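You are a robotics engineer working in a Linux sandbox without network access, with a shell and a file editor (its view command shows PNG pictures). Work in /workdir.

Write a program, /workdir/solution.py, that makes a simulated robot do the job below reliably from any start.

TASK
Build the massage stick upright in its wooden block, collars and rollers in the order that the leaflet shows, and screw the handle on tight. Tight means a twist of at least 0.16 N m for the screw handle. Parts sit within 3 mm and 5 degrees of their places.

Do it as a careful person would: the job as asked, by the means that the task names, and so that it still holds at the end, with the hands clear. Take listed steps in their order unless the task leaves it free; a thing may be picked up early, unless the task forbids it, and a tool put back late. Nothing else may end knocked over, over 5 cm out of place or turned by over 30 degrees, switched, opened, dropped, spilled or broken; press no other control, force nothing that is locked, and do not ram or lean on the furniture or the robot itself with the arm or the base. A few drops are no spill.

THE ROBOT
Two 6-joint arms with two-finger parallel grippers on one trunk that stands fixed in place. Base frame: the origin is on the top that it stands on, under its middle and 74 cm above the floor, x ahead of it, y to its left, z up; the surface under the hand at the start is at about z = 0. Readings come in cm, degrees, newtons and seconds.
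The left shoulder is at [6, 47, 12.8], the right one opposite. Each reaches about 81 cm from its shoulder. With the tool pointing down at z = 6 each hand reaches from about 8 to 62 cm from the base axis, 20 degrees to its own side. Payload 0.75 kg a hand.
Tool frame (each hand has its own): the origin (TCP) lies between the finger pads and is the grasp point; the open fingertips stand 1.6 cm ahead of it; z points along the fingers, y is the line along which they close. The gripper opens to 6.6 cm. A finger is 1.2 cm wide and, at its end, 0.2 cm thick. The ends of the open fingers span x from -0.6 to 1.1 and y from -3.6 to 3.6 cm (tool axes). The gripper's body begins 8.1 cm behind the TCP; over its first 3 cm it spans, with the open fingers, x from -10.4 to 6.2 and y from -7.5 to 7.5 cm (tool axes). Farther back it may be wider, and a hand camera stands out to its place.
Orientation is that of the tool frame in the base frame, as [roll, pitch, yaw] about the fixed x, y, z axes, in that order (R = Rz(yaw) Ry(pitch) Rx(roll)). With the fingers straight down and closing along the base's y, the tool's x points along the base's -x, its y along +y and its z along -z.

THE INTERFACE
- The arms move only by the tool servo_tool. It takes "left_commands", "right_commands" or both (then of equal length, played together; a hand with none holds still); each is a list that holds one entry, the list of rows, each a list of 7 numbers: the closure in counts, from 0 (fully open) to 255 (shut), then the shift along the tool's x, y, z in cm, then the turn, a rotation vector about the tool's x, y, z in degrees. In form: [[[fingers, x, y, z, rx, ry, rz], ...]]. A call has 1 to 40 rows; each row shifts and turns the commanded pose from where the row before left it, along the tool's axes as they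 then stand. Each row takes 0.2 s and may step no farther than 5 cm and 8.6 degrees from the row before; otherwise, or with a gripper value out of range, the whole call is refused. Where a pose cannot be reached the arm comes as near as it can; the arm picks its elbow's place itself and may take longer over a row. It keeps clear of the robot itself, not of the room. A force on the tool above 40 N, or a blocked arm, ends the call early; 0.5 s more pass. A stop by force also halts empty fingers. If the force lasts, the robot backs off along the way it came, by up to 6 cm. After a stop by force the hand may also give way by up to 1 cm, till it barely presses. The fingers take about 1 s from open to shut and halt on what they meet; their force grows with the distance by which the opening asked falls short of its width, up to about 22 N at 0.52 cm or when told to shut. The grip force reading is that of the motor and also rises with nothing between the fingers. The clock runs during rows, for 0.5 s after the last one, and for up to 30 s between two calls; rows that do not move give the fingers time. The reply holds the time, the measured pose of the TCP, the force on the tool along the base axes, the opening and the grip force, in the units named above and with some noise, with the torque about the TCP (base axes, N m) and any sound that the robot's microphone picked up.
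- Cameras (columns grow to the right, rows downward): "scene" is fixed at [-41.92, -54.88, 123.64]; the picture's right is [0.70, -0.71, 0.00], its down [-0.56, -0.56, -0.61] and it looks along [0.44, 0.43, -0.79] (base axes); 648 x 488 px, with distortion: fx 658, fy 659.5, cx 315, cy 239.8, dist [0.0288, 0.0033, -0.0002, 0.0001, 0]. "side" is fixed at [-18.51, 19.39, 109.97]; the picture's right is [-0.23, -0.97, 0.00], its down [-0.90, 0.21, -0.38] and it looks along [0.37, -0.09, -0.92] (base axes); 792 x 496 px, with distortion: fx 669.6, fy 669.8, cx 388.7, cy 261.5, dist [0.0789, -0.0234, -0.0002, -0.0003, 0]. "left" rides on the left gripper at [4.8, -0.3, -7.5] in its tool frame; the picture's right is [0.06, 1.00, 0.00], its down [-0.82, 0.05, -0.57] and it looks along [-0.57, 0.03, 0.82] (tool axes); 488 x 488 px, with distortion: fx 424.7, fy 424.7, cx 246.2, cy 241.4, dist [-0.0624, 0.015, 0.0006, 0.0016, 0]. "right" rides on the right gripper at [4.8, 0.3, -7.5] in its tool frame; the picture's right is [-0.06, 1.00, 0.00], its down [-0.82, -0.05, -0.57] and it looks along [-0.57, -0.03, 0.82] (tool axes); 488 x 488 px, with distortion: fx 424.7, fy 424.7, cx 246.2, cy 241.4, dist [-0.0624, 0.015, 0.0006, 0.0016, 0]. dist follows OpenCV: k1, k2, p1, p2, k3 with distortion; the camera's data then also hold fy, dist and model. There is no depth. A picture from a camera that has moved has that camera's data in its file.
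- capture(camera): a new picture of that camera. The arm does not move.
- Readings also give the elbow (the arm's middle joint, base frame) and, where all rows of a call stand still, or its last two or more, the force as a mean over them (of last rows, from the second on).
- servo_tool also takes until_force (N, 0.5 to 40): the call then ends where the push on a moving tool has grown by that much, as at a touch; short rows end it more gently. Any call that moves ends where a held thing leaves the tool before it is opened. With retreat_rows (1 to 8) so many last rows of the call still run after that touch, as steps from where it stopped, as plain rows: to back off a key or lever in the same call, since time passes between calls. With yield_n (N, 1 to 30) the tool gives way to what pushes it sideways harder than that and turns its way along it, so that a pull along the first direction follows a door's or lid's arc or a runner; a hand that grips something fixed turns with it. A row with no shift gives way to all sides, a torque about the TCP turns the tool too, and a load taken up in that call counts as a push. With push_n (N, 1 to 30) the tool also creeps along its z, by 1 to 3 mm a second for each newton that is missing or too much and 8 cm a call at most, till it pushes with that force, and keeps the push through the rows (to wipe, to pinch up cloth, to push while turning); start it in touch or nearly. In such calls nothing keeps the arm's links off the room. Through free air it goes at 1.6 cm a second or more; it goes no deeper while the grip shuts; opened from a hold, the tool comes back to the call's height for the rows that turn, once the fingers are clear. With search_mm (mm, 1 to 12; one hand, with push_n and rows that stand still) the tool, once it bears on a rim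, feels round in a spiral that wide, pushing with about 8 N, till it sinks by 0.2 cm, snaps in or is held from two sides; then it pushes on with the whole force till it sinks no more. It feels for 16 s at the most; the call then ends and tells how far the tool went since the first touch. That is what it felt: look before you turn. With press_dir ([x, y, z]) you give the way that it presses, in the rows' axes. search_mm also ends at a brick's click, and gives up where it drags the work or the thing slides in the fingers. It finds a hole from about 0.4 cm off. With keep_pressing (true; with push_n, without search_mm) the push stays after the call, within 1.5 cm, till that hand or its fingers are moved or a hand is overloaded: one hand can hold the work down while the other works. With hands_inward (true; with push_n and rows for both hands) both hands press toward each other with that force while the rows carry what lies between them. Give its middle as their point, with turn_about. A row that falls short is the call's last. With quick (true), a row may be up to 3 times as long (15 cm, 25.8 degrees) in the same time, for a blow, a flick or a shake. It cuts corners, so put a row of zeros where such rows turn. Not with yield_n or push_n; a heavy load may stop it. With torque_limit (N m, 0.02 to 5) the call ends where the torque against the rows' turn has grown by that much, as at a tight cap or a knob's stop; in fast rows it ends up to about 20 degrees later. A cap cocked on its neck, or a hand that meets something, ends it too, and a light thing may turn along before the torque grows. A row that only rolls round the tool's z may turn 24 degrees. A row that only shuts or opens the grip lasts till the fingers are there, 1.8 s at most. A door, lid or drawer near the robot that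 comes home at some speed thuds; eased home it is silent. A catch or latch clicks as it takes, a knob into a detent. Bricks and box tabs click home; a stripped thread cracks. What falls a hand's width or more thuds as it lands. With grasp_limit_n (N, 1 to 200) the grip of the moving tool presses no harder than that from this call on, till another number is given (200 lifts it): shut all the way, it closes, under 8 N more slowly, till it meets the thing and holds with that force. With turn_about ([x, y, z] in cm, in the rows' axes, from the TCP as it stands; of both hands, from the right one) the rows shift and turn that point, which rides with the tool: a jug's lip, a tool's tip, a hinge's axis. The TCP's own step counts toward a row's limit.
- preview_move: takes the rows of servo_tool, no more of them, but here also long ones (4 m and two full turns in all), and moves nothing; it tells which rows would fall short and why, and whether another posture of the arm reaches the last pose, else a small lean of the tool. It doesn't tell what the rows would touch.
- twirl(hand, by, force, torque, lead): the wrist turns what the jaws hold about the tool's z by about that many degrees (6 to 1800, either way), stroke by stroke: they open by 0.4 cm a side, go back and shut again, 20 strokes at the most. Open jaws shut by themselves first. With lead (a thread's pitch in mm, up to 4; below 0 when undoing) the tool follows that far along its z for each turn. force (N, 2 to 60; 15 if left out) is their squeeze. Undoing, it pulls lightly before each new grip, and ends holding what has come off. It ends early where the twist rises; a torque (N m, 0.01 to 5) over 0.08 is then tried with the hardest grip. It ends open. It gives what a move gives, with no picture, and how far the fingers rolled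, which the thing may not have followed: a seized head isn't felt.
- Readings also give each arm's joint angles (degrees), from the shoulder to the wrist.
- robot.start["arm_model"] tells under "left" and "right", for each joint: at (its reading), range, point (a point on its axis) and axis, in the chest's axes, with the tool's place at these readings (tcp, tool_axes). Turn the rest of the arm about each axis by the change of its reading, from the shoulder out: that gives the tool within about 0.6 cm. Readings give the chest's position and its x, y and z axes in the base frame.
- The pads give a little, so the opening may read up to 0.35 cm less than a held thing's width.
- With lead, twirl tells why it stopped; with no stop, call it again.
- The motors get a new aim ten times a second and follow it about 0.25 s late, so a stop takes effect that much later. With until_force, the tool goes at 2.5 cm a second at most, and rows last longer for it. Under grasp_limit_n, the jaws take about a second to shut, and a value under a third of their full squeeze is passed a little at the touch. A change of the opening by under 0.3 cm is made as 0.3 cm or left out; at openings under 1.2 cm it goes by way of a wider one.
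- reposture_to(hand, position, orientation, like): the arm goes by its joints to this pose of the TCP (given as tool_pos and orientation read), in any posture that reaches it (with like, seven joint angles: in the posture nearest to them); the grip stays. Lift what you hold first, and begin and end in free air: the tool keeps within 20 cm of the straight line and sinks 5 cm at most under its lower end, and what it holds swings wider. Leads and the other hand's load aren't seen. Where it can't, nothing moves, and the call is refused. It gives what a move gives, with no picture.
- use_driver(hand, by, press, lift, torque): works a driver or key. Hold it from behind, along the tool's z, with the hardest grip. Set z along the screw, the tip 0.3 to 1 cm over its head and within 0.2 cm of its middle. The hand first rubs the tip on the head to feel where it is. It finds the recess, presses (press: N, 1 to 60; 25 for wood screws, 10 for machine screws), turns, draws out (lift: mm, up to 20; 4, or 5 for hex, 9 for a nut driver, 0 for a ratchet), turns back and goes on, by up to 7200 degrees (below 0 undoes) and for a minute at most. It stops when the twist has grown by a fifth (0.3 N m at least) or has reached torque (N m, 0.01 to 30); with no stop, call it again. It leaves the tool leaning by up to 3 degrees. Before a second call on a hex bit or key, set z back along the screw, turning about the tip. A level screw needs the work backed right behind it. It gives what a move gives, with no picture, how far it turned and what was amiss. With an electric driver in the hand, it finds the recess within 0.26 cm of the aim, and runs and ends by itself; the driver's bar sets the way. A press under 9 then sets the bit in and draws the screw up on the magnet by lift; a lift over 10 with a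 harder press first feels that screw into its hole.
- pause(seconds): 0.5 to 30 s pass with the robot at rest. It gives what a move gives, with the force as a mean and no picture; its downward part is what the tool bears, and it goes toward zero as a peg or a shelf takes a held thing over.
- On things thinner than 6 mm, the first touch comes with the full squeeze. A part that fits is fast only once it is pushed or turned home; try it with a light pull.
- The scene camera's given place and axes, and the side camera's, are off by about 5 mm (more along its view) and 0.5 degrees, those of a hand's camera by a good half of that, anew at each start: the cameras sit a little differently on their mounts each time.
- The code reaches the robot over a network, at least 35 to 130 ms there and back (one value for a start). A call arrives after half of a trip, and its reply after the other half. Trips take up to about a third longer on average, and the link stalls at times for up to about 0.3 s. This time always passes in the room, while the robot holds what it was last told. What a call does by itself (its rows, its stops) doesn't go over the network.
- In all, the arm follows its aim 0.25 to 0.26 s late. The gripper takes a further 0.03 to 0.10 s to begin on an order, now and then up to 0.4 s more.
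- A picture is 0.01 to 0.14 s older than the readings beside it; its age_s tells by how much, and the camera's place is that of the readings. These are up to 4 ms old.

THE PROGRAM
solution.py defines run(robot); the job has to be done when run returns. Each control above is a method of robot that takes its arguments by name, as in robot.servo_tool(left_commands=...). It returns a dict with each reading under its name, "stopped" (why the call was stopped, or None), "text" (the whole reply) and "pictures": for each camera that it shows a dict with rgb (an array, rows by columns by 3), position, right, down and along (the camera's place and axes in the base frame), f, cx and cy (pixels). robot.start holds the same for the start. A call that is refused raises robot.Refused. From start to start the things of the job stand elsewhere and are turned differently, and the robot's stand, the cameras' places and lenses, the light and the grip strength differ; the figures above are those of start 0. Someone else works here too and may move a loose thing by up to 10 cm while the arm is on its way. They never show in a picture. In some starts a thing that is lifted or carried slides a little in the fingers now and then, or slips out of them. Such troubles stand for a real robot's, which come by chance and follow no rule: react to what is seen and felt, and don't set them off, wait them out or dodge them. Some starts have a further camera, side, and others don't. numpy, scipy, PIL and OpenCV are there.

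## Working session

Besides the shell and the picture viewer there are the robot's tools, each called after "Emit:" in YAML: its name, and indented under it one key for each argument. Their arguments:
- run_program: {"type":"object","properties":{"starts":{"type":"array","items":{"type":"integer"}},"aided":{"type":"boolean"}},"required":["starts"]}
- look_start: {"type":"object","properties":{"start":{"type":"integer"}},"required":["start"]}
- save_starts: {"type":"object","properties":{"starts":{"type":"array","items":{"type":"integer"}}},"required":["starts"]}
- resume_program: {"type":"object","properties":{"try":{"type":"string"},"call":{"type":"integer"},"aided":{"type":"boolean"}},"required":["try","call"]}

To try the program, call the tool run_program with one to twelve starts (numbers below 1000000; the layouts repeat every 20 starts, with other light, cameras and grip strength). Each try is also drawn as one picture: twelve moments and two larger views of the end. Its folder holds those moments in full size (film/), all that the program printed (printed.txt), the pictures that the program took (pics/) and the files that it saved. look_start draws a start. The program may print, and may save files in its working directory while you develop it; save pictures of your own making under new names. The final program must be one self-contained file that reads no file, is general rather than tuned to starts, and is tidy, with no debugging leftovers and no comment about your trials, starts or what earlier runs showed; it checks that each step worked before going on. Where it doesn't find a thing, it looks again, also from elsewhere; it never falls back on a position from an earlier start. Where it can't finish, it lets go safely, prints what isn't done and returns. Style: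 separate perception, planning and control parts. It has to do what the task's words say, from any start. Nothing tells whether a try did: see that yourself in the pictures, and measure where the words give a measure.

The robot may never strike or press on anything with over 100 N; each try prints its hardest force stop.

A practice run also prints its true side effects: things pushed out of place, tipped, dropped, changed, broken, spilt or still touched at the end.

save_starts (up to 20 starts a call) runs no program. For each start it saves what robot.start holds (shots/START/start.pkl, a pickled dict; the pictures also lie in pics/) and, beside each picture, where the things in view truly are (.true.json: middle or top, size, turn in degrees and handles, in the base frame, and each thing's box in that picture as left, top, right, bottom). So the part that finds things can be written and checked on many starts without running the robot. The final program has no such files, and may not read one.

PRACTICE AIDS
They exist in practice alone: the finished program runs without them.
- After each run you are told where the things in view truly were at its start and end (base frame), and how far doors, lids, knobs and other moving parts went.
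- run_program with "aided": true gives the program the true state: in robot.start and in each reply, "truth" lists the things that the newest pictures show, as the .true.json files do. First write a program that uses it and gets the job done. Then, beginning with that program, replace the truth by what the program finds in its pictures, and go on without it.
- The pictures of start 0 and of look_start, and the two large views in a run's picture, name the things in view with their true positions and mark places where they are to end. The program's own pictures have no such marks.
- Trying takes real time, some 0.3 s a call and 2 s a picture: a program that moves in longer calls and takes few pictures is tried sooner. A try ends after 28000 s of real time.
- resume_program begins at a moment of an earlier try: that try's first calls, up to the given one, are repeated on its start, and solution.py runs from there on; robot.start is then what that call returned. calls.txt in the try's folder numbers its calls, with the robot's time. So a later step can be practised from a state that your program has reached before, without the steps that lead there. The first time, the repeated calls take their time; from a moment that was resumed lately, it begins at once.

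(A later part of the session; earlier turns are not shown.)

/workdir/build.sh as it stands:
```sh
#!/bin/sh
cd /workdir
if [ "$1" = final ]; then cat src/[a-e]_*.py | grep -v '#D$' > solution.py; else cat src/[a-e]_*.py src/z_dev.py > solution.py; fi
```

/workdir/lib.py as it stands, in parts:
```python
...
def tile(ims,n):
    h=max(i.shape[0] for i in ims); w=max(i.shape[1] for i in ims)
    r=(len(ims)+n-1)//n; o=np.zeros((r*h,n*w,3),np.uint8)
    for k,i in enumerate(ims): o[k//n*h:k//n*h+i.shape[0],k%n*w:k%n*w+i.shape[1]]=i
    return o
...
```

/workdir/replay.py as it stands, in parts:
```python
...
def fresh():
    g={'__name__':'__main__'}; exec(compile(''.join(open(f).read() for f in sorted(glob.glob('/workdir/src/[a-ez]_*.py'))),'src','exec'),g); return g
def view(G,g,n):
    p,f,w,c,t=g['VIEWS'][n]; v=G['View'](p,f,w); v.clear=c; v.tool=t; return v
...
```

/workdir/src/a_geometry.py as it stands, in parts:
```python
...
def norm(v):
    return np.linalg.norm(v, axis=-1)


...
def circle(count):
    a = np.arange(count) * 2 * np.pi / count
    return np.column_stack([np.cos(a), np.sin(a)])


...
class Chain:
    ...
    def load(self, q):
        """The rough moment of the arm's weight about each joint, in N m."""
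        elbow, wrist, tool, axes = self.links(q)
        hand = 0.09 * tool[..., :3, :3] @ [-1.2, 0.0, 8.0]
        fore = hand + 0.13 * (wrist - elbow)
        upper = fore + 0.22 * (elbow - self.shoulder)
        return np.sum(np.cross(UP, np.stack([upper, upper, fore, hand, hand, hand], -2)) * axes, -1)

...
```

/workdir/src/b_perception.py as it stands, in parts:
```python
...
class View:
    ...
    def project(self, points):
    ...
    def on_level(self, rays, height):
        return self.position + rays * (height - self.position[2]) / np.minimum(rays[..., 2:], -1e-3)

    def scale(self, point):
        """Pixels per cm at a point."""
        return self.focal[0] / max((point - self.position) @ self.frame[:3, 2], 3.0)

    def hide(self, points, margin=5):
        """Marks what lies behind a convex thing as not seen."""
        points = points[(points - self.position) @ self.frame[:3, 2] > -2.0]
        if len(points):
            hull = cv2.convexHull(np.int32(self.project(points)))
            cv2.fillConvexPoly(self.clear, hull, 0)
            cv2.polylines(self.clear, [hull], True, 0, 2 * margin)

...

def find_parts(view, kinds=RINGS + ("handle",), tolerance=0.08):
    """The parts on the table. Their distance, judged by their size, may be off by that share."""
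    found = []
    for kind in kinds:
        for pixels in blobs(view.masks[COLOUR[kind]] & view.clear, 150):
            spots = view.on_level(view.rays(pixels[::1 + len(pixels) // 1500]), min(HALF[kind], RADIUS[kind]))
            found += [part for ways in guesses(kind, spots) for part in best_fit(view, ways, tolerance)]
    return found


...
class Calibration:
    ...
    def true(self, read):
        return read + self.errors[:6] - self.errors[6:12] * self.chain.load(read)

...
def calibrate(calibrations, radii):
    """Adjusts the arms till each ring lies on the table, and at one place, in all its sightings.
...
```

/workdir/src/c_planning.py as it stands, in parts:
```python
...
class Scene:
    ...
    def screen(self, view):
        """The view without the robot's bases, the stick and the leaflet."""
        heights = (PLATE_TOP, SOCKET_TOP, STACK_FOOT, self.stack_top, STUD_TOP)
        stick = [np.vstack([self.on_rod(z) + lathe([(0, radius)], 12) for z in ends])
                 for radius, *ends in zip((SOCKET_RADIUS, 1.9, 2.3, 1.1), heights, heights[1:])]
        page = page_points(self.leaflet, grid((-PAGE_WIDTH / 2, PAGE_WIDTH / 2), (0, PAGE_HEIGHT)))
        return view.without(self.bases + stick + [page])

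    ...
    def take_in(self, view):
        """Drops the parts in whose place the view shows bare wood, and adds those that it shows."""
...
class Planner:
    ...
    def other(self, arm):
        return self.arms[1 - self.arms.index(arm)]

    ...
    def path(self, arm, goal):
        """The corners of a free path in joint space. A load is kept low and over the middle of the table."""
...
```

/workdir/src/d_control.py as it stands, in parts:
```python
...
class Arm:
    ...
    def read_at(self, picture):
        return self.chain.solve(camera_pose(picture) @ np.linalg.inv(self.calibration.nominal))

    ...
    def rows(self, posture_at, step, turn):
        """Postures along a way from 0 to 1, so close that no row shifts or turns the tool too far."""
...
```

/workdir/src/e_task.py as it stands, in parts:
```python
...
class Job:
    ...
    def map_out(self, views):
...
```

View /workdir/tmp/a.png

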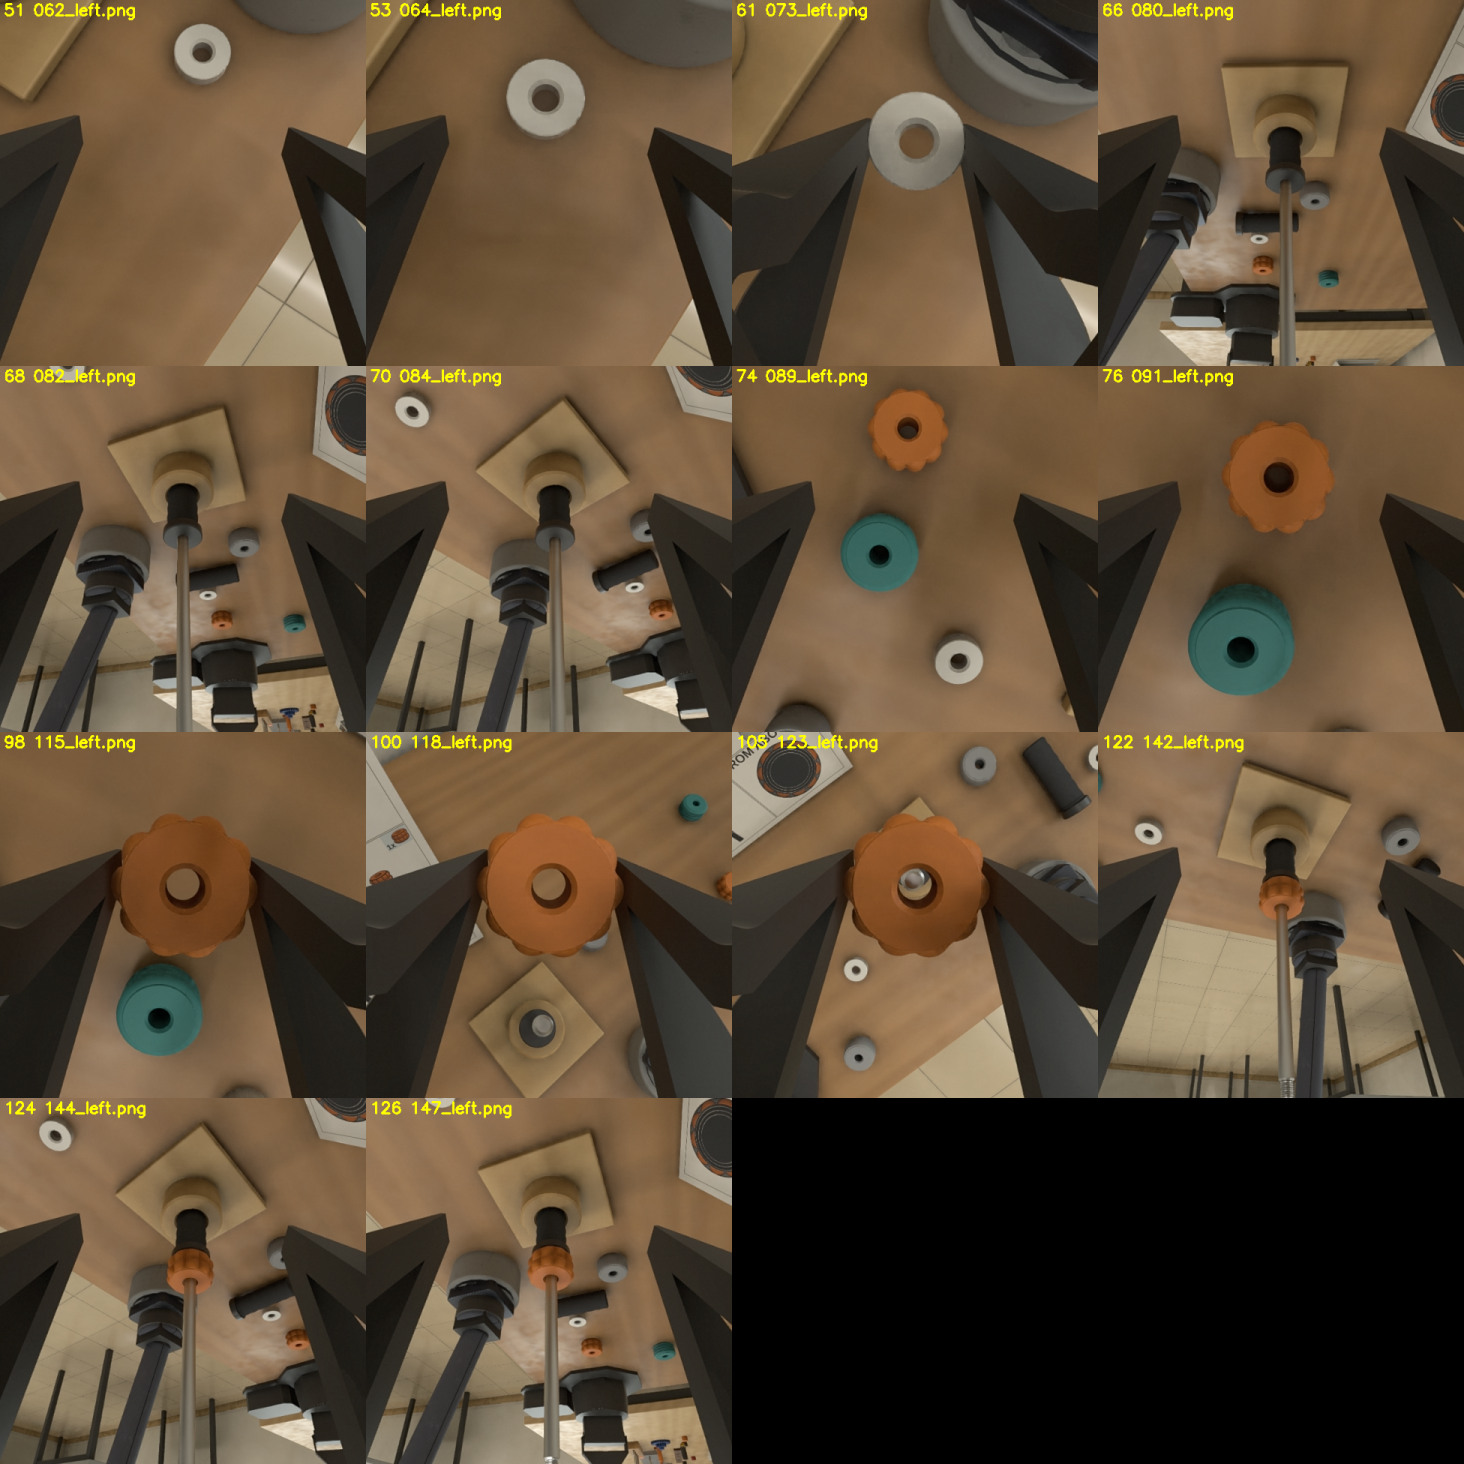

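View /workdir/tmp/b.png

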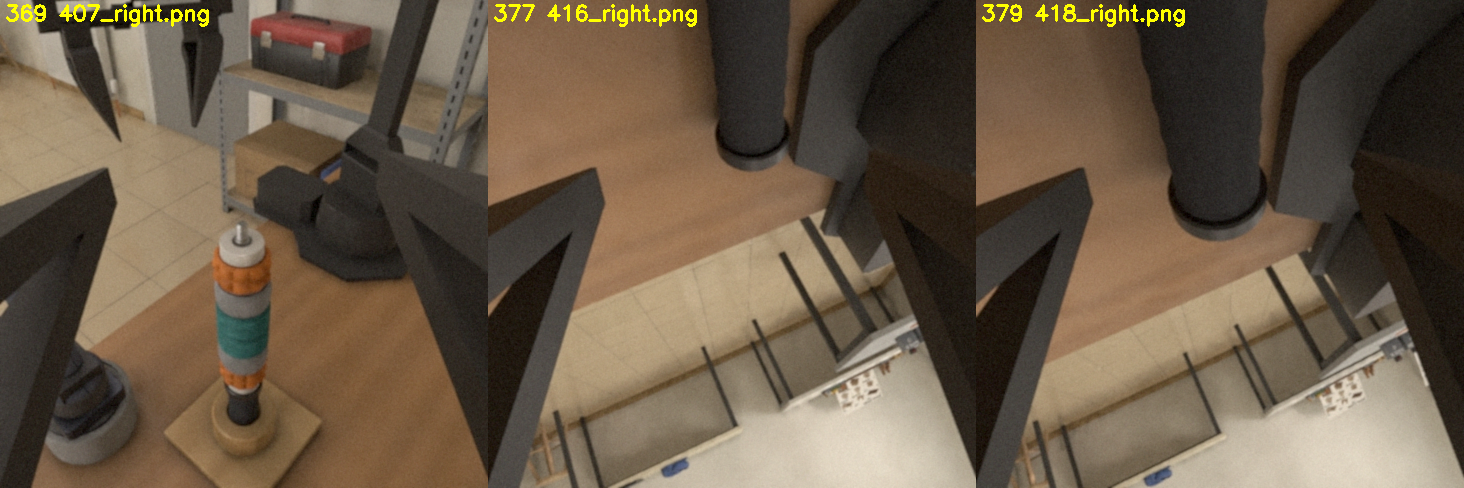

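```bash
cd /workdir && cp solution.py tmp/sol_027_final.py && cp -r src tmp/src_v6 && ./build.sh && cat replay.py
```

```text
import sys,glob,pickle,os
def records(run):
    d=(glob.glob(f'/workdir/runs/{run}') or glob.glob(f'/workdir/runs/{run}_*'))[0]; f=open(d+'/rec.pkl','rb'); out=[]
    try:
        while True: out.append(pickle.load(f))
    except EOFError: return d,out
class Done(BaseException): pass
class Fake:
    class Refused(Exception): pass
    def __init__(s,rec,upto): s.start=rec[0]; s.rec=rec; s.k=0; s.upto=upto
    def __getattr__(s,name):
        def call(**kw):
            s.k+=1
            if s.k>=len(s.rec) or s.k>s.upto: raise Done
            if s.rec[s.k][0]!=name: print('DIVERGED',s.k,name); raise Done
            return s.rec[s.k][2]
        return call
def replay(run,upto=10**9,own=True,quiet=True):
    """own: with the run's own program. Returns its globals; g['VIEWS'][n] are (picture, frame, wood, clear, tool)"""
    d,rec=records(run); g={'__name__':'__main__'}
    exec(compile(open(d+'/solution.py' if own else '/workdir/solution.py').read(),'solution.py','exec'),g)
    os.makedirs('/workdir/tmp/replay',exist_ok=True); g['_S']['out']='/workdir/tmp/replay'
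    if quiet: g['log']=lambda *a:None
    g['VIEWS']={}; sv=g['seen_view']
    def seen(v):
        n=g['_S']['ids'][id(v.rgb)]; g['VIEWS'][n]=(list(rec[n][2]['pictures'].values())[0],v.frame,[a for a in g['JOB'].arms if a.side==rec[n][1]['camera']][0].wood,v.clear,v.tool)
        if not quiet: sv(v)
    g['seen_view']=seen
    init=g['Job'].__init__
    def i2(s,r): g['JOB']=s; init(s,r)
    g['Job'].__init__=i2; g['REC']=rec
    try: g['run'](Fake(rec,upto))
    except Done: pass
    return g
def fresh():
    g={'__name__':'__main__'}; exec(compile(''.join(open(f).read() for f in sorted(glob.glob('/workdir/src/[a-ez]_*.py'))),'src','exec'),g); return g
def view(G,g,n):
    p,f,w,c,t=g['VIEWS'][n]; v=G['View'](p,f,w); v.clear=c; v.tool=t; return v
if __name__=='__main__': replay(sys.argv[1],int(sys.argv[2]) if len(sys.argv)>2 else 10**9,False,False)
```

Emit:
run_program:
  starts: [65]
  aided: true

```text
start 65: the program ran to its end; ended at 938 s after 673 calls; force stops 0; side effects: none; picture: runs/028_start65/film.png
truly, at the start (base frame, cm): end collar middle [20.2, -13.0, 0.5], turned -9.0 degrees; knobbly roller middle [22.7, 21.2, 1.2], turned -91.0 degrees; smooth roller middle [9.9, -12.3, 1.2], turned 179.0 degrees; ribbed roller middle [1.0, 24.2, 1.2], turned -125.0 degrees; ribbed roller middle [18.1, -1.8, 1.2], turned 77.0 degrees; smooth roller middle [26.1, 8.0, 1.2], turned -19.0 degrees; knobbly roller middle [10.3, -25.9, 1.2], turned 109.0 degrees; end collar middle [23.7, 39.9, 0.5], turned -117.0 degrees; screw handle middle [11.2, -33.3, 1.7], turned 2.0 degrees; leaflet middle [46.7, 25.0, 13.3], turned -97.0 degrees
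truly, at the end (base frame, cm): end collar middle [13.5, 10.0, 26.1], turned -117.0 degrees; knobbly roller middle [13.5, 10.0, 12.4], turned -96.0 degrees; smooth roller middle [13.5, 10.0, 22.0], turned 49.0 degrees; ribbed roller middle [13.5, 9.9, 17.2], turned -71.0 degrees; ribbed roller middle [13.5, 10.0, 19.6], turned 37.0 degrees; smooth roller middle [13.5, 10.0, 14.8], turned -24.0 degrees; knobbly roller middle [13.5, 10.0, 24.4], turned -61.0 degrees; end collar middle [13.5, 9.9, 10.7], turned 70.0 degrees; screw handle middle [13.5, 9.9, 31.5], turned -35.0 degrees; leaflet middle [46.7, 25.0, 13.3], turned -97.0 degrees; handled rod middle [13.5, 9.9, 14.6], turned -102.0 degrees; wooden block middle [13.5, 10.0, 2.3], turned -90.0 degrees
[48] ORDER cksrrskch
[384]    GAP 0.93 [13.38  9.87 27.28] [([13.3, 9.8, 32.2], -22.0, 0)]
[399] STROKE 143.41 91.41
[650] STOPPED stopped in row 12 (right hand): the torque grew by the amount asked; the commanded pose is now the measured one
[665] TURNED 2167.13 True
[671] GAP 0.15 [([13.5, 9.9, 31.5], -35.0, 0)] [([13.5, 9.9, 14.6], -102.0, 0)]
Built: collar, knobbly, smooth, ribbed, ribbed, smooth, knobbly, collar, handle. The handle is tight, at 0.28 N m.
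[673] END real 1834.77 cpu 73.91
```

```bash
cd /workdir && grep -E "  part|foot|fetch|admits|pick|grip |TEXT" runs/028_start65/log.txt | grep -v regrip | cut -c1-260 | awk -F'[][]' '$2<50 || $2>345' | head -70; cat runs/027_start65/pics/418_right.json; ls runs/027_start65/film
```

```text
[44] foot 0.95 [12.6  9.4  0. ] 0.29
[44]   part collar[24.29 39.84  0.5 ][0. 0. 1.]q1.00
[44]   part ribbed[ 1.16 24.42  1.2 ][0. 0. 1.]q1.00
[44]   part smooth[26.02  7.72  1.2 ][0. 0. 1.]q1.00
[44]   part knobbly[22.89 20.93  1.2 ][0. 0. 1.]q1.00
[44]   part ribbed[17.92 -1.8   1.2 ][0. 0. 1.]q0.76
[44]   part handle[ 10.31 -33.3    1.65][ 1.    0.03 -0.  ]q0.84
[44]   part collar[ 19.75 -13.16   0.5 ][0. 0. 1.]q1.00
[44]   part smooth[  9.48 -12.29   1.2 ][0. 0. 1.]q1.00
[44]   part knobbly[  9.62 -25.94   1.2 ][0. 0. 1.]q1.00
[44]   foot foot[13.45  9.97  7.4 ][0. 0. 1.]q1.00 87.00
[49]     admits [24.83 39.19  1.56] [ 0.44  0.   -0.9 ] every row is in reach
[49]   fetch left collar[24.29 39.84  0.5 ][0. 0. 1.]q1.00 7.14
[347]     pick handle[ 10.31 -33.32   1.69][ 1.    0.03 -0.  ]q0.91 [-0.05 -0.05  0.  ]
[349]     pick handle[ 10.34 -33.23   1.71][ 1.    0.02 -0.  ]q0.87 [0.   0.09 0.  ]
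[355]     grip 2.86
[388]     foot foot[13.62 10.03  7.24][0. 0. 1.]q0.84 foot[13.45  9.97  7.4 ][0. 0. 1.]q1.00
{"position": [19.26, -29.55, 9.23], "right": [0.0284, -0.9215, 0.3874], "down": [-0.501, 0.3223, 0.8032], "along": [-0.865, -0.2168, -0.4525], "f": 424.7, "cx": 246.2, "cy": 241.4, "fy": 424.7, "dist": [-0.0624, 0.015, 0.0006, 0.0016, 0], "model": "radial", "age_s": 0.04}00_0s.png
01_29s.png
02_47s.png
03_103s.png
04_130s.png
05_165s.png
06_194s.png
07_240s.png
08_300s.png
09_383s.png
10_457s.png
11_554s.png
```

Emit:
save_starts:
  starts: [56,58,59,60,61,62,63,64,65,66,67,68]

```text
shots/56: start.pkl, pics/000_scene.true.json, pics/000_right.true.json, pics/000_left.true.json, pics/000_side.true.json
shots/58: start.pkl, pics/000_scene.true.json, pics/000_right.true.json, pics/000_left.true.json, pics/000_side.true.json
shots/59: start.pkl, pics/000_scene.true.json, pics/000_right.true.json, pics/000_left.true.json, pics/000_side.true.json
shots/60: start.pkl, pics/000_scene.true.json, pics/000_right.true.json, pics/000_left.true.json, pics/000_side.true.json
shots/61: start.pkl, pics/000_scene.true.json, pics/000_right.true.json, pics/000_left.true.json, pics/000_side.true.json
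shots/62: start.pkl, pics/000_scene.true.json, pics/000_right.true.json, pics/000_left.true.json, pics/000_side.true.json
shots/63: start.pkl, pics/000_scene.true.json, pics/000_right.true.json, pics/000_left.true.json, pics/000_side.true.json
shots/64: start.pkl, pics/000_scene.true.json, pics/000_right.true.json, pics/000_left.true.json, pics/000_side.true.json
shots/65: start.pkl, pics/000_scene.true.json, pics/000_right.true.json, pics/000_left.true.json, pics/000_side.true.json
shots/66: start.pkl, pics/000_scene.true.json, pics/000_right.true.json, pics/000_left.true.json, pics/000_side.true.json
shots/67: start.pkl, pics/000_scene.true.json, pics/000_right.true.json, pics/000_left.true.json, pics/000_side.true.json
shots/68: start.pkl, pics/000_scene.true.json, pics/000_right.true.json, pics/000_left.true.json, pics/000_side.true.json
```

```bash
cd /workdir; ls runs/027_start65/pics | head -12; ls shots | tr '\n' ' '; du -sh runs/02[2-8]* | tr '\n' ' '; ls runs/025_start50 | grep -v '^v[0-9]'
```

```text
000_left.json
000_left.png
000_right.json
000_right.png
000_scene.json
000_scene.png
000_side.json
000_side.png
001_left.json
001_left.png
002_right.json
002_right.png
0 1 10 11 12 13 14 15 16 17 18 19 2 3 4 5 56 58 59 6 60 61 62 63 64 65 66 67 68 7 8 9 37M	runs/022_start40 44M	runs/022_start43 34M	runs/022_start45 47M	runs/022_start49 52M	runs/022_start57 35M	runs/023_start41 39M	runs/023_start42 42M	runs/023_start44 41M	runs/023_start46 40M	runs/023_start47 40M	runs/023_start48 1.1M	runs/024_start47 179M	runs/025_start50 160M	runs/025_start51 149M	runs/025_start52 140M	runs/025_start53 138M	runs/025_start54 153M	runs/025_start55 39M	runs/026_start56 42M	runs/026_start58 44M	runs/026_start59 36M	runs/026_start60 34M	runs/026_start61 39M	runs/026_start62 53M	runs/027_start63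 44M	runs/027_start64 28M	runs/027_start65 313M	runs/027_start66 40M	runs/027_start67 45M	runs/027_start68 168M	runs/028_start65 calls.txt
film
film.png
log.txt
pics
printed.txt
rec.pkl
solution.py
views.pkl
```

```bash
cd /workdir && cat > rebuild.py <<'EOF'
"""Rebuilds the program's picture of the scene from the pictures of a try (no readings needed)."""
import glob, json, pickle, sys, cv2, numpy as np
from replay import fresh
def shots(d):
    caps=[int(l.split()[0]) for l in open(f'runs/{d}/calls.txt') if 'capture' in l]
    files=sorted(glob.glob(f'runs/{d}/pics/*_left.png')+glob.glob(f'runs/{d}/pics/*_right.png'), key=lambda f:int(f.split('/')[-1].split('_')[0]))
    return list(zip(caps, files[len(files)-len(caps):]))
def pic(f):
    p=json.load(open(f[:-3]+'json')); p['rgb']=cv2.imread(f)[:,:,::-1].copy(); return p
def rebuild(d, G=None):
    G=G or fresh(); G['seen_view']=lambda v:None; G['log']=lambda *a:None
    st=pickle.load(open(f'shots/{d.split("start")[1]}/start.pkl','rb')); S=shots(d)
    class R:
        start=st
        class Refused(Exception): pass
        def capture(s,camera): return {'pictures':{camera:pic(S[camera=='right'][1])}}
    j=G['Job'](R()); calls=[l.split() for l in open(f'runs/{d}/calls.txt')]
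    t=[float(c[1]) for c in calls]; end=next(k for k in range(40,len(t)) if t[k]-t[k-1]>9.5)
    arm=lambda f:j.arms['right' in f.split('/')[-1]]
    P=[(arm(f),pic(f)) for n,f in S[2:] if n<=end]
    j.calibrate(P); V=[a.view(p) for a,p in P]
    j.scene.leaflet=G['find_leaflet'](V,G['grid'](range(10,60,3),range(-51,52,3),range(120,241,10))); j.map_out(V)
    return G,j,[(n,arm(f),f) for n,f in S if n>end]
def is_open(G,arm,p):
    v=arm.view(p); dark=(v.grey-v.cool)<0.65
    tips=np.array([G['carry'](v.tool,f[0]+[-.3,.25*s,-.8]) for f,s in zip(G['fingers'](6.6),(-1,1))])
    return G['sample'](dark,v.project(tips)).min()>.5, v
if __name__=='__main__':
    G,j,rest=rebuild(sys.argv[1]); show=lambda p:f'{p.kind}{p.centre.round(1)}{p.axis.round(1)}q{p.quality:.2f}'
    print(*map(show,j.scene.parts),sep='\n')
    for n,a,f in rest:
        if n>int(sys.argv[2]): break
        ok,v=is_open(G,a,pic(f))
        if not ok: continue
        old=list(j.scene.parts); j.scene.take_in(v); new=j.scene.parts
        for p in new:
            if not any(o.kind==p.kind and np.linalg.norm(o.centre-p.centre)<2 for o in old): print(n,'+',show(p))
        for p in old:
            if not any(o.kind==p.kind and np.linalg.norm(o.centre-p.centre)<2 for o in new): print(n,'-',show(p))
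    print('END',*map(show,j.scene.parts),sep='\n')
EOF
(python3 rebuild.py 027_start65 1000 > tmp/r65.txt 2>&1 &) ; python3 rebuild.py 027_start66 1500 > tmp/r66.txt 2>&1; cat tmp/r65.txt; echo ======; cat tmp/r66.txt
```

```text
ribbed[ 1.2 24.3  1.2][0. 0. 1.]q1.00
collar[24.3 39.8  0.5][0. 0. 1.]q0.89
smooth[26.1  7.7  1.2][0. 0. 1.]q1.00
knobbly[23.  20.9  1.2][0. 0. 1.]q1.00
ribbed[18.  -1.8  1.2][0. 0. 1.]q0.74
handle[ 10.4 -33.4   1.6][ 1.  0. -0.]q0.81
collar[ 19.8 -13.2   0.5][0. 0. 1.]q1.00
smooth[  9.5 -12.3   1.2][0. 0. 1.]q1.00
knobbly[  9.7 -26.    1.2][0. 0. 1.]q1.00
53 + collar[28.7 35.4  0.5][0. 0. 1.]q0.93
53 - collar[24.4 39.6  0.5][0. 0. 1.]q1.00
94 - collar[28.7 35.4  0.5][0. 0. 1.]q1.00
111 - knobbly[23.1 21.   1.2][0. 0. 1.]q1.00
145 + smooth[31.4 -4.7  1.2][0. 0. 1.]q0.97
147 - smooth[26.3  7.7  1.2][0. 0. 1.]q0.98
224 - smooth[31.7 -4.9  1.2][0. 0. 1.]q0.93
244 - ribbed[ 1.4 24.4  1.2][0. 0. 1.]q1.00
244 - ribbed[18.1 -1.9  1.2][0. 0. 1.]q1.00
279 - smooth[  9.6 -12.3   1.2][0. 0. 1.]q0.97
369 + handle[-31.9  78.1   1.6][ 0.6 -0.8 -0. ]q0.74
377 - knobbly[  9.7 -25.9   1.2][0. 0. 1.]q1.00
END
handle[ 10.4 -33.3   1.7][ 1.  0. -0.]q0.76
collar[ 19.9 -13.2   0.5][0. 0. 1.]q0.83
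handle[-31.9  78.1   1.6][ 0.6 -0.8 -0. ]q0.74
======
smooth[-1.  31.6  1.2][0. 0. 1.]q0.90
handle[ 41.4 -59.2   1.6][-0.6  0.8  0. ]q0.76
ribbed[12.8 31.2  1.2][0. 0. 1.]q1.00
knobbly[19.4 32.3  1.2][0. 0. 1.]q1.00
collar[1.1 8.9 0.5][0. 0. 1.]q1.00
ribbed[ 22.4 -31.7   1.2][0. 0. 1.]q1.00
handle[10.6 -9.6  1.6][ 1. -0. -0.]q0.78
collar[  9.1 -15.7   0.5][0. 0. 1.]q1.00
smooth[17.5 -3.3  1.2][0. 0. 1.]q1.00
knobbly[  9.2 -25.1   1.2][0. 0. 1.]q1.00
66 - handle[ 41.4 -59.2   1.6][-0.6  0.8  0. ]q0.76
68 - collar[1.4 8.8 0.5][0. 0. 1.]q0.80
70 + collar[ 7.9 24.3  0.5][0. 0. 1.]q0.69
128 - knobbly[19.5 32.5  1.2][0. 0. 1.]q1.00
132 + collar[17.1 -6.4  0.5][0. 0. 1.]q0.66
146 - collar[17.1 -6.4  0.5][0. 0. 1.]q0.66
287 + smooth[ 37.5 -52.5   1.2][0. 0. 1.]q0.56
293 + collar[18.6 -4.9  0.5][0. 0. 1.]q0.72
293 - smooth[-0.7 31.7  1.2][0. 0. 1.]q1.00
293 - smooth[17.1 -2.8  1.2][0. 0. 1.]q0.72
295 + smooth[17.6 -3.   1.2][0. 0. 1.]q0.81
295 - collar[18.6 -4.9  0.5][0. 0. 1.]q0.72
315 + smooth[ 20.1 -52.7   1.9][ 0.  -0.5  0.9]q0.57
332 - smooth[17.6 -3.5  1.2][0. 0. 1.]q0.99
391 - smooth[ 20.1 -52.7   1.9][ 0.  -0.5  0.9]q0.57
397 - ribbed[12.9 31.3  1.2][0. 0. 1.]q1.00
447 + collar[-7.7 62.6  1.5][-0.9  0.   0.5]q0.48
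485 - smooth[ 37.5 -52.5   1.2][0. 0. 1.]q0.56
580 + handle[-28.3  73.7   1.6][ 0.6 -0.8  0. ]q0.77
582 - ribbed[ 22.5 -31.6   1.2][0. 0. 1.]q1.00
670 - collar[-7.7 62.6  1.5][-0.9  0.   0.5]q0.48
798 - handle[-28.3  73.7   1.6][ 0.6 -0.8  0. ]q0.77
823 + collar[17.8 76.1  1.5][-0.9 -0.4 -0. ]q0.50
1073 + smooth[18.6 12.5  3.3][-1.  -0.   0.1]q0.49
1129 - smooth[18.6 12.5  3.3][-1.  -0.   0.1]q0.49
1149 + collar[-8.5 35.8  1.5][ 0.9  0.2 -0.4]q0.50
1177 - collar[-8.5 35.8  1.5][ 0.9  0.2 -0.4]q0.50
1327 + collar[13.6 79.1  1.5][-0.9 -0.4 -0.1]q0.48
END
collar[13.6 79.1  1.5][-0.9 -0.4 -0.1]q0.48
collar[ 8.2 22.9  0.5][0. 0. 1.]q0.72
collar[17.3 75.1  1.5][-0.9 -0.5  0.1]q0.58
knobbly[  9.2 -25.    1.2][0. 0. 1.]q1.00
handle[10.5 -9.5  1.6][ 1.  -0.1  0. ]q0.94
collar[  8.9 -15.6   0.5][0. 0. 1.]q0.94
```

```bash
cd /workdir && cat > solution.py <<'EOF'
def run(robot):
    print(robot.start["text"][:1200])
    r = robot.capture(camera="right")
    print([t for t in r.get("truth", []) if "handle" in t["name"]])
    robot.capture(camera="scene")
EOF
```

```text
(no output)
```

Emit:
resume_program:
  try: "027_start65"
  call: 385
  aided: true

```text
start 65: the program ran to its end; ended at 517 s after 2 calls; force stops 0; side effects: ms handle is still touched; picture: runs/030_start65/film.png
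truly, at the start (base frame, cm): end collar middle [20.2, -13.0, 0.5], turned -9.0 degrees; knobbly roller middle [22.7, 21.2, 1.2], turned -91.0 degrees; smooth roller middle [9.9, -12.3, 1.2], turned 179.0 degrees; ribbed roller middle [1.0, 24.2, 1.2], turned -125.0 degrees; ribbed roller middle [18.1, -1.8, 1.2], turned 77.0 degrees; smooth roller middle [26.1, 8.0, 1.2], turned -19.0 degrees; knobbly roller middle [10.3, -25.9, 1.2], turned 109.0 degrees; end collar middle [23.7, 39.9, 0.5], turned -117.0 degrees; screw handle middle [11.2, -33.3, 1.7], turned 2.0 degrees; leaflet middle [46.7, 25.0, 13.3], turned -97.0 degrees
truly, at the end (base frame, cm): end collar middle [13.5, 10.0, 26.1], turned -105.0 degrees; knobbly roller middle [13.5, 10.0, 12.4], turned -95.0 degrees; smooth roller middle [13.5, 10.0, 22.0], turned 62.0 degrees; ribbed roller middle [13.5, 10.0, 17.2], turned 75.0 degrees; ribbed roller middle [13.5, 10.0, 19.6], turned 48.0 degrees; smooth roller middle [13.5, 10.0, 14.8], turned -59.0 degrees; knobbly roller middle [13.5, 10.0, 24.4], turned -51.0 degrees; end collar middle [13.5, 10.0, 10.7], turned 125.0 degrees; screw handle middle [11.1, -33.3, 1.7], turned -3.0 degrees; handled rod middle [13.5, 10.0, 14.6], turned -90.0 degrees; wooden block middle [13.5, 10.0, 2.3], turned -90.0 degrees
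time_s: 517.1
left_tool_pos: [-0.0, 15.81, 29.43]
left_orientation: [178.1, 13.5, 154.5]
left_force: [-0.1, -0.1, 0.6]
left_mean force: [-0.09, -0.09, 0.7]
left_wrist_torque: [-0.08, -0.02, -0.01]
left_grip_width: 6.59
left_grasp_force: 0.1
left_joint angles: [109.4, -7.3, 0.0, 86.7, -13.9, 100.7, 81.5]
left_elbow: [5.32, 45.01, 43.3]
right_tool_pos: [10.38, -32.51, 2.13]
right_orientation: [156.0, 25.1, -5.5]
right_force: [1.5, 0.2, 7.1]
right_mean force: [1.36, -0.17, 7.37]
right_wrist_torque: [-0.02, 0.0, 0.06]
right_grip_width: 2.86
right_grasp_force: 31.2
right_joint angles: [59.5, 2.4, 0.0, 140.4, 10.9, 70.3, -127.2]
right_elbow: [9.6, -40.8, 42.5]
right joints allow a turn about the tool's z of: [300.0, -40.0]
chest position: [0.01, 0.0, 12.81]
chest axes: [[1.0, 0.0, 0.0], [0.0, 1.0, -0.0001], [0.0, 0.0001, 1.0]]
[{'name': 'screw handle', 'centre': [11.1, -33.3, 1.7], 'size': [3.6, 3.6, 9.4], 'yaw': -3.0, 'tilt': 92, 'foot_top_z': [-0.3, 3.6]}, {'name': 'handled rod', 'centre': [13.5, 10.0, 14.6], 'size': [3.6, 3.5, 26.8], 'yaw': -90.0, 'tilt': 0, 'foot_top_z': [1.2, 28.0]}]
```

Emit:
resume_program:
  try: "027_start65"
  call: 386
  aided: true

```text
start 65: the program ran to its end; ended at 519 s after 2 calls; force stops 0; side effects: none; picture: runs/031_start65/film.png
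truly, at the start (base frame, cm): end collar middle [20.2, -13.0, 0.5], turned -9.0 degrees; knobbly roller middle [22.7, 21.2, 1.2], turned -91.0 degrees; smooth roller middle [9.9, -12.3, 1.2], turned 179.0 degrees; ribbed roller middle [1.0, 24.2, 1.2], turned -125.0 degrees; ribbed roller middle [18.1, -1.8, 1.2], turned 77.0 degrees; smooth roller middle [26.1, 8.0, 1.2], turned -19.0 degrees; knobbly roller middle [10.3, -25.9, 1.2], turned 109.0 degrees; end collar middle [23.7, 39.9, 0.5], turned -117.0 degrees; screw handle middle [11.2, -33.3, 1.7], turned 2.0 degrees; leaflet middle [46.7, 25.0, 13.3], turned -97.0 degrees
truly, at the end (base frame, cm): end collar middle [13.5, 10.0, 26.1], turned -105.0 degrees; knobbly roller middle [13.5, 10.0, 12.4], turned -95.0 degrees; smooth roller middle [13.5, 10.0, 22.0], turned 62.0 degrees; ribbed roller middle [13.5, 10.0, 17.2], turned 75.0 degrees; ribbed roller middle [13.5, 10.0, 19.6], turned 48.0 degrees; smooth roller middle [13.5, 10.0, 14.8], turned -59.0 degrees; knobbly roller middle [13.5, 10.0, 24.4], turned -51.0 degrees; end collar middle [13.5, 10.0, 10.7], turned 125.0 degrees; screw handle middle [9.3, -35.1, 1.6], turned -100.0 degrees; handled rod middle [13.5, 10.0, 14.6], turned -90.0 degrees; wooden block middle [13.5, 10.0, 2.3], turned -90.0 degrees
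time_s: 518.5
left_tool_pos: [-0.0, 15.81, 29.43]
left_orientation: [178.1, 13.5, 154.5]
left_force: [-0.1, -0.1, 0.6]
left_wrist_torque: [-0.11, 0.02, -0.01]
left_grip_width: 6.59
left_grasp_force: 0.1
left_joint angles: [109.4, -7.3, 0.0, 86.7, -13.9, 100.7, 81.5]
left_elbow: [5.29, 45.0, 43.31]
right_tool_pos: [10.01, -32.84, 7.67]
right_orientation: [155.1, 25.2, -6.5]
right_force: [-0.5, -0.4, -3.2]
right_wrist_torque: [0.09, -0.02, -0.04]
right_grip_width: 0.0
right_grasp_force: 23.6
right_joint angles: [59.8, -7.4, 0.0, 137.3, 10.7, 83.6, -123.8]
right_elbow: [7.02, -45.22, 43.3]
right joints allow a turn about the tool's z of: [290.0, -50.0]
chest position: [0.01, 0.0, 12.81]
chest axes: [[1.0, 0.0, 0.0], [0.0, 1.0, 0.0], [0.0, 0.0, 1.0]]
stopped in row 4 (right hand): the held thing left the tool; the commanded pose is now the measured one
[{'name': 'screw handle', 'centre': [9.3, -35.1, 1.6], 'size': [3.6, 3.6, 9.4], 'yaw': -100.0, 'tilt': 92, 'foot_top_z': [-0.6, 3.9]}, {'name': 'handled rod', 'centre': [13.5, 10.0, 14.6], 'size': [3.6, 3.5, 26.8], 'yaw': -90.0, 'tilt': 0, 'foot_top_z': [1.2, 28.0]}]
```

```bash
cd /workdir && ./build.sh final
```

```text
(no output)
```

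```bash
cd /workdir; for d in runs/*; do n=$(ls $d/pics 2>/dev/null | wc -l); v=$(ls $d/views.pkl 2>/dev/null | wc -l); r=$(ls $d/rec.pkl 2>/dev/null | wc -l); [ $n -gt 20 -o $r -gt 0 ] && echo -n "${d#runs/}:$n/$v/$r "; done; echo; cat > tmp/h1.py <<'EOF'
import sys; sys.path.insert(0,'/workdir')
from rebuild import *
for d in sys.argv[1:]:
    try: G,j,rest=rebuild(d)
    except Exception as e: print(d,'ERR',repr(e)); continue
    out=[]; S=[(n,j.arms['right' in f.split('/')[-1]],f) for n,f in shots(d)[2:]]
    last={}
    for n,a,f in S:
        if n>1500: break
        p=pic(f); ok,v=is_open(G,a,p); last[a.side]=a.calibration.true(a.read_at(p))
        if not ok: continue
        ps=G['find_parts'](j.scene.screen(v))
        out.append(dict(n=n,f=f,side=a.side,frame=v.frame,wood=a.wood,tool=v.tool,parts=[(p.kind,p.centre,p.axis,p.quality) for p in ps],other=last.get(j.planner.other(a).side)))
    sc=j.scene
    pickle.dump(dict(views=out,foot=sc.foot.centre,plate=sc.plate,leaflet=sc.leaflet,errors=[a.calibration.errors for a in j.arms]),open(f'tmp/det_{d}.pkl','wb')); print(d,len(out),flush=True)
EOF
(timeout 560 python3 tmp/h1.py 027_start66 027_start65 027_start63 > tmp/h1a.txt 2>&1 &); timeout 560 python3 tmp/h1.py 026_start56 026_start58 026_start59 026_start60 026_start61 026_start62 027_start64 027_start67 027_start68; cat tmp/h1a.txt
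```

```text
013_start3:0/0/1 016_start20:0/0/1 016_start21:0/0/1 016_start22:0/0/1 016_start24:0/0/1 016_start25:0/0/1 016_start27:0/0/1 016_start28:0/0/1 016_start29:0/0/1 016_start30:0/0/1 016_start31:0/0/1 016_start33:0/0/1 016_start36:0/0/1 017_start20:0/0/1 017_start21:0/0/1 017_start31:0/0/1 017_start33:0/0/1 018_start1000:0/1/1 018_start1017:0/1/1 021_start1005:0/1/1 025_start50:270/1/1 025_start51:250/1/1 025_start52:226/1/1 025_start53:214/1/1 025_start54:218/1/1 025_start55:234/1/1 026_start56:252/0/0 026_start58:280/0/0 026_start59:254/0/0 026_start60:232/0/0 026_start61:232/0/0 026_start62:234/0/0 027_start63:360/0/0 027_start64:270/0/0 027_start65:168/0/0 027_start66:2498/0/0 027_start67:250/0/0 027_start68:250/0/0 028_start65:248/1/1 
026_start56 111
026_start58 120
026_start59 112
026_start60 101
027_start66 655
027_start65 72
027_start63 165
```

```bash
cd /workdir && (OMP_NUM_THREADS=1 nohup python3 tmp/h1.py 026_start61 026_start62 027_start64 027_start67 027_start68 > tmp/h1a.txt 2>&1 &); cat > tmp/h2.py <<'EOF'
import sys; sys.path.insert(0,'/workdir')
from rebuild import *
from lib import load, tile
np.set_printoptions(suppress=True,precision=2,linewidth=200)
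G=fresh(); rows=[]; ims=[]
for f in sorted(glob.glob('tmp/det_*.pkl')):
    D=pickle.load(open(f,'rb')); s=f.split('start')[1][:-4]; dets=[]
    for w in D['views']:
        if not w['parts']: continue
        v=G['View'](pic(w['f']),w['frame'],w['wood'])
        for fg in G['fingers'](6.6): v.hide(G['carry'](w['tool'],fg))
        for k,c,a,q in w['parts']:
            P=G['Part'](k,c,a,q); at=v.on_level(G['unit'](c-v.position),P.rest)
            pts,nr=G['outline'](v,P); px=v.project(pts)+nr*max(4,0.6*v.scale(c))
            cl=G['sample'](v.clear,px); wd=G['sample'](v.masks['wood']&v.clear,px)
            dets.append((w['n'],k,at,a,q,np.linalg.norm(c-v.position),wd.sum()/max(cl.sum(),1),v.project(c),v.scale(c),w['f']))
    for d in dets:
        n=sum(e[1]==d[1] and np.linalg.norm(e[2]-d[2])<2.5 for e in dets)
        rows.append((s,n)+d)
pickle.dump(rows,open('tmp/rows.pkl','wb'))
good=[r for r in rows if r[1]>=3]; print(len(rows),len(good))
print('wood share of good', np.percentile([r[8] for r in good],[0,.2,1,2,5,10,50])); print('range',np.percentile([r[7] for r in good],[50,90,99,100]))
for r in rows:
    if r[1]<3:
        print(len(ims),r[0],r[1],r[2],r[3],r[4],r[5],f'q{r[6]:.2f} d{r[7]:.0f} wood{r[8]:.2f}')
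        im=cv2.imread(r[11]); h=int(max(40,7*r[10])); c=cv2.resize(cv2.getRectSubPix(im,(2*h,2*h),tuple(map(float,r[9]))),(200,200)); cv2.putText(c,f'{len(ims)} {r[3]}',(3,15),0,.5,(0,255,255),1); cv2.circle(c,(100,100),2,(0,0,255),-1); ims.append(c)
cv2.imwrite('tmp/a.png',tile(ims,8))
EOF
OMP_NUM_THREADS=1 python3 tmp/h2.py
```

```text
1663 1620
wood share of good [0.08 0.14 0.3  0.38 0.61 0.81 1.  ]
range [43.98 63.33 77.57 82.72]
0 56 1 93 collar [49.6  73.83  1.31] [-0.06 -0.65 -0.75] q0.49 d85 wood0.69
1 56 1 643 knobbly [-5.06 33.35  2.09] [0.88 0.45 0.15] q0.50 d61 wood0.33
2 58 1 274 smooth [ 46.28 -14.89   1.2 ] [0. 0. 1.] q0.62 d9 wood0.75
3 58 1 413 knobbly [ 13.89 -13.76   2.03] [-1.   -0.04 -0.02] q0.49 d66 wood0.46
4 58 2 507 collar [-9.24 13.68  1.52] [ 0.42  0.9  -0.06] q0.53 d46 wood0.02
5 58 2 526 collar [-9.4  13.61  1.56] [ 0.3   0.92 -0.24] q0.53 d48 wood0.00
6 59 1 351 knobbly [26.25 26.72  2.12] [-0.66  0.67  0.33] q0.51 d64 wood0.29
7 59 1 591 collar [ 1.36 33.04  1.4 ] [-0.16  0.73  0.66] q0.57 d46 wood0.40
8 59 1 659 knobbly [-12.54 -10.85   2.04] [-0.66  0.75 -0.03] q0.50 d61 wood0.13
9 60 1 229 handle [ 48.36 -62.67   1.65] [ 0.69 -0.72  0.  ] q0.72 d107 wood0.41
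10 60 2 388 handle [29.21 -6.28  1.65] [-0.49  0.87  0.  ] q0.81 d18 wood1.00
11 60 2 391 handle [29.28 -6.35  1.65] [-0.49  0.87 -0.  ] q0.85 d11 wood1.00
12 60 1 442 collar [-9.93 39.91  1.31] [0.04 0.66 0.75] q0.67 d64 wood0.21
13 60 2 513 collar [-3.03 24.91  1.43] [-0.31  0.71  0.63] q0.59 d48 wood0.39
14 60 2 578 collar [-3.25 24.9   1.41] [-0.31  0.7   0.65] q0.61 d52 wood0.58
15 63 1 180 collar [ 12.44 -14.13   0.5 ] [0. 0. 1.] q0.67 d53 wood0.60
16 63 1 221 smooth [35.37 -5.58  1.98] [0.1  0.53 0.84] q0.50 d55 wood0.39
17 63 1 239 handle [ -7.76 -42.76   1.65] [-1.   -0.01 -0.  ] q0.75 d39 wood0.21
18 63 1 258 handle [ -6.76 -51.33   1.65] [-1.    0.02  0.  ] q0.67 d46 wood0.19
19 63 2 284 collar [-8.59  4.04  1.5 ] [-0.85 -0.02  0.52] q0.48 d47 wood0.55
20 63 2 322 collar [-8.66  4.31  1.51] [-0.87 -0.02  0.49] q0.48 d43 wood0.62
21 63 1 373 handle [-10.63 -66.84   1.65] [-0.48 -0.88  0.  ] q0.67 d100 wood0.34
22 63 1 453 handle [-38.29  63.35   1.65] [ 0.55 -0.84 -0.  ] q0.72 d97 wood0.22
23 63 2 523 smooth [ -7.79 -52.77   1.2 ] [0. 0. 1.] q0.55 d83 wood0.00
24 63 2 523 smooth [ -6.44 -53.7    1.2 ] [0. 0. 1.] q0.52 d80 wood0.00
25 63 2 523 smooth [-12.12 -69.99   1.2 ] [0. 0. 1.] q0.49 d95 wood0.15
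26 63 2 523 smooth [-10.83 -70.92   1.2 ] [0. 0. 1.] q0.52 d95 wood0.24
27 65 1 369 handle [-31.93  78.11   1.65] [ 0.58 -0.82 -0.  ] q0.74 d114 wood0.21
28 66 1 29 handle [ 41.36 -59.22   1.65] [-0.64  0.77  0.  ] q0.76 d55 wood0.17
29 66 1 100 collar [16.16 -2.62  1.52] [-0.93  0.37 -0.07] q0.49 d42 wood0.58
30 66 1 190 collar [-0.95 29.28  1.49] [ 0.13 -0.84  0.53] q0.54 d57 wood0.50
31 66 1 287 smooth [ 37.46 -52.53   1.2 ] [0. 0. 1.] q0.56 d93 wood0.51
32 66 1 315 smooth [ 20.08 -52.67   1.94] [ 0.04 -0.5   0.87] q0.57 d78 wood0.41
33 66 1 447 collar [-7.7  62.57  1.52] [-0.87  0.    0.49] q0.48 d40 wood0.96
34 66 1 580 handle [-28.34  73.75   1.65] [ 0.61 -0.79  0.  ] q0.77 d109 wood0.16
35 66 2 823 collar [17.75 76.11  1.52] [-0.91 -0.41 -0.04] q0.50 d39 wood0.12
36 66 2 939 handle [-7.17 51.29  1.65] [-1.  0.  0.] q0.71 d43 wood0.19
37 66 2 943 handle [-7.26 50.13  1.65] [-1. -0.  0.] q0.82 d44 wood0.00
38 66 1 1073 smooth [18.36 10.03  2.07] [-1.   -0.    0.06] q0.49 d71 wood0.92
39 66 2 1149 collar [-8.32 35.68  1.56] [ 0.95  0.03 -0.31] q0.49 d71 wood0.37
40 66 2 1149 collar [-8.5  35.84  1.55] [ 0.9   0.2  -0.38] q0.50 d72 wood0.36
41 66 1 1327 collar [13.61 79.06  1.53] [-0.93 -0.37 -0.07] q0.48 d41 wood0.12
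42 66 2 1462 collar [17.31 75.1   1.52] [-0.87 -0.48  0.06] q0.58 d39 wood0.33
```

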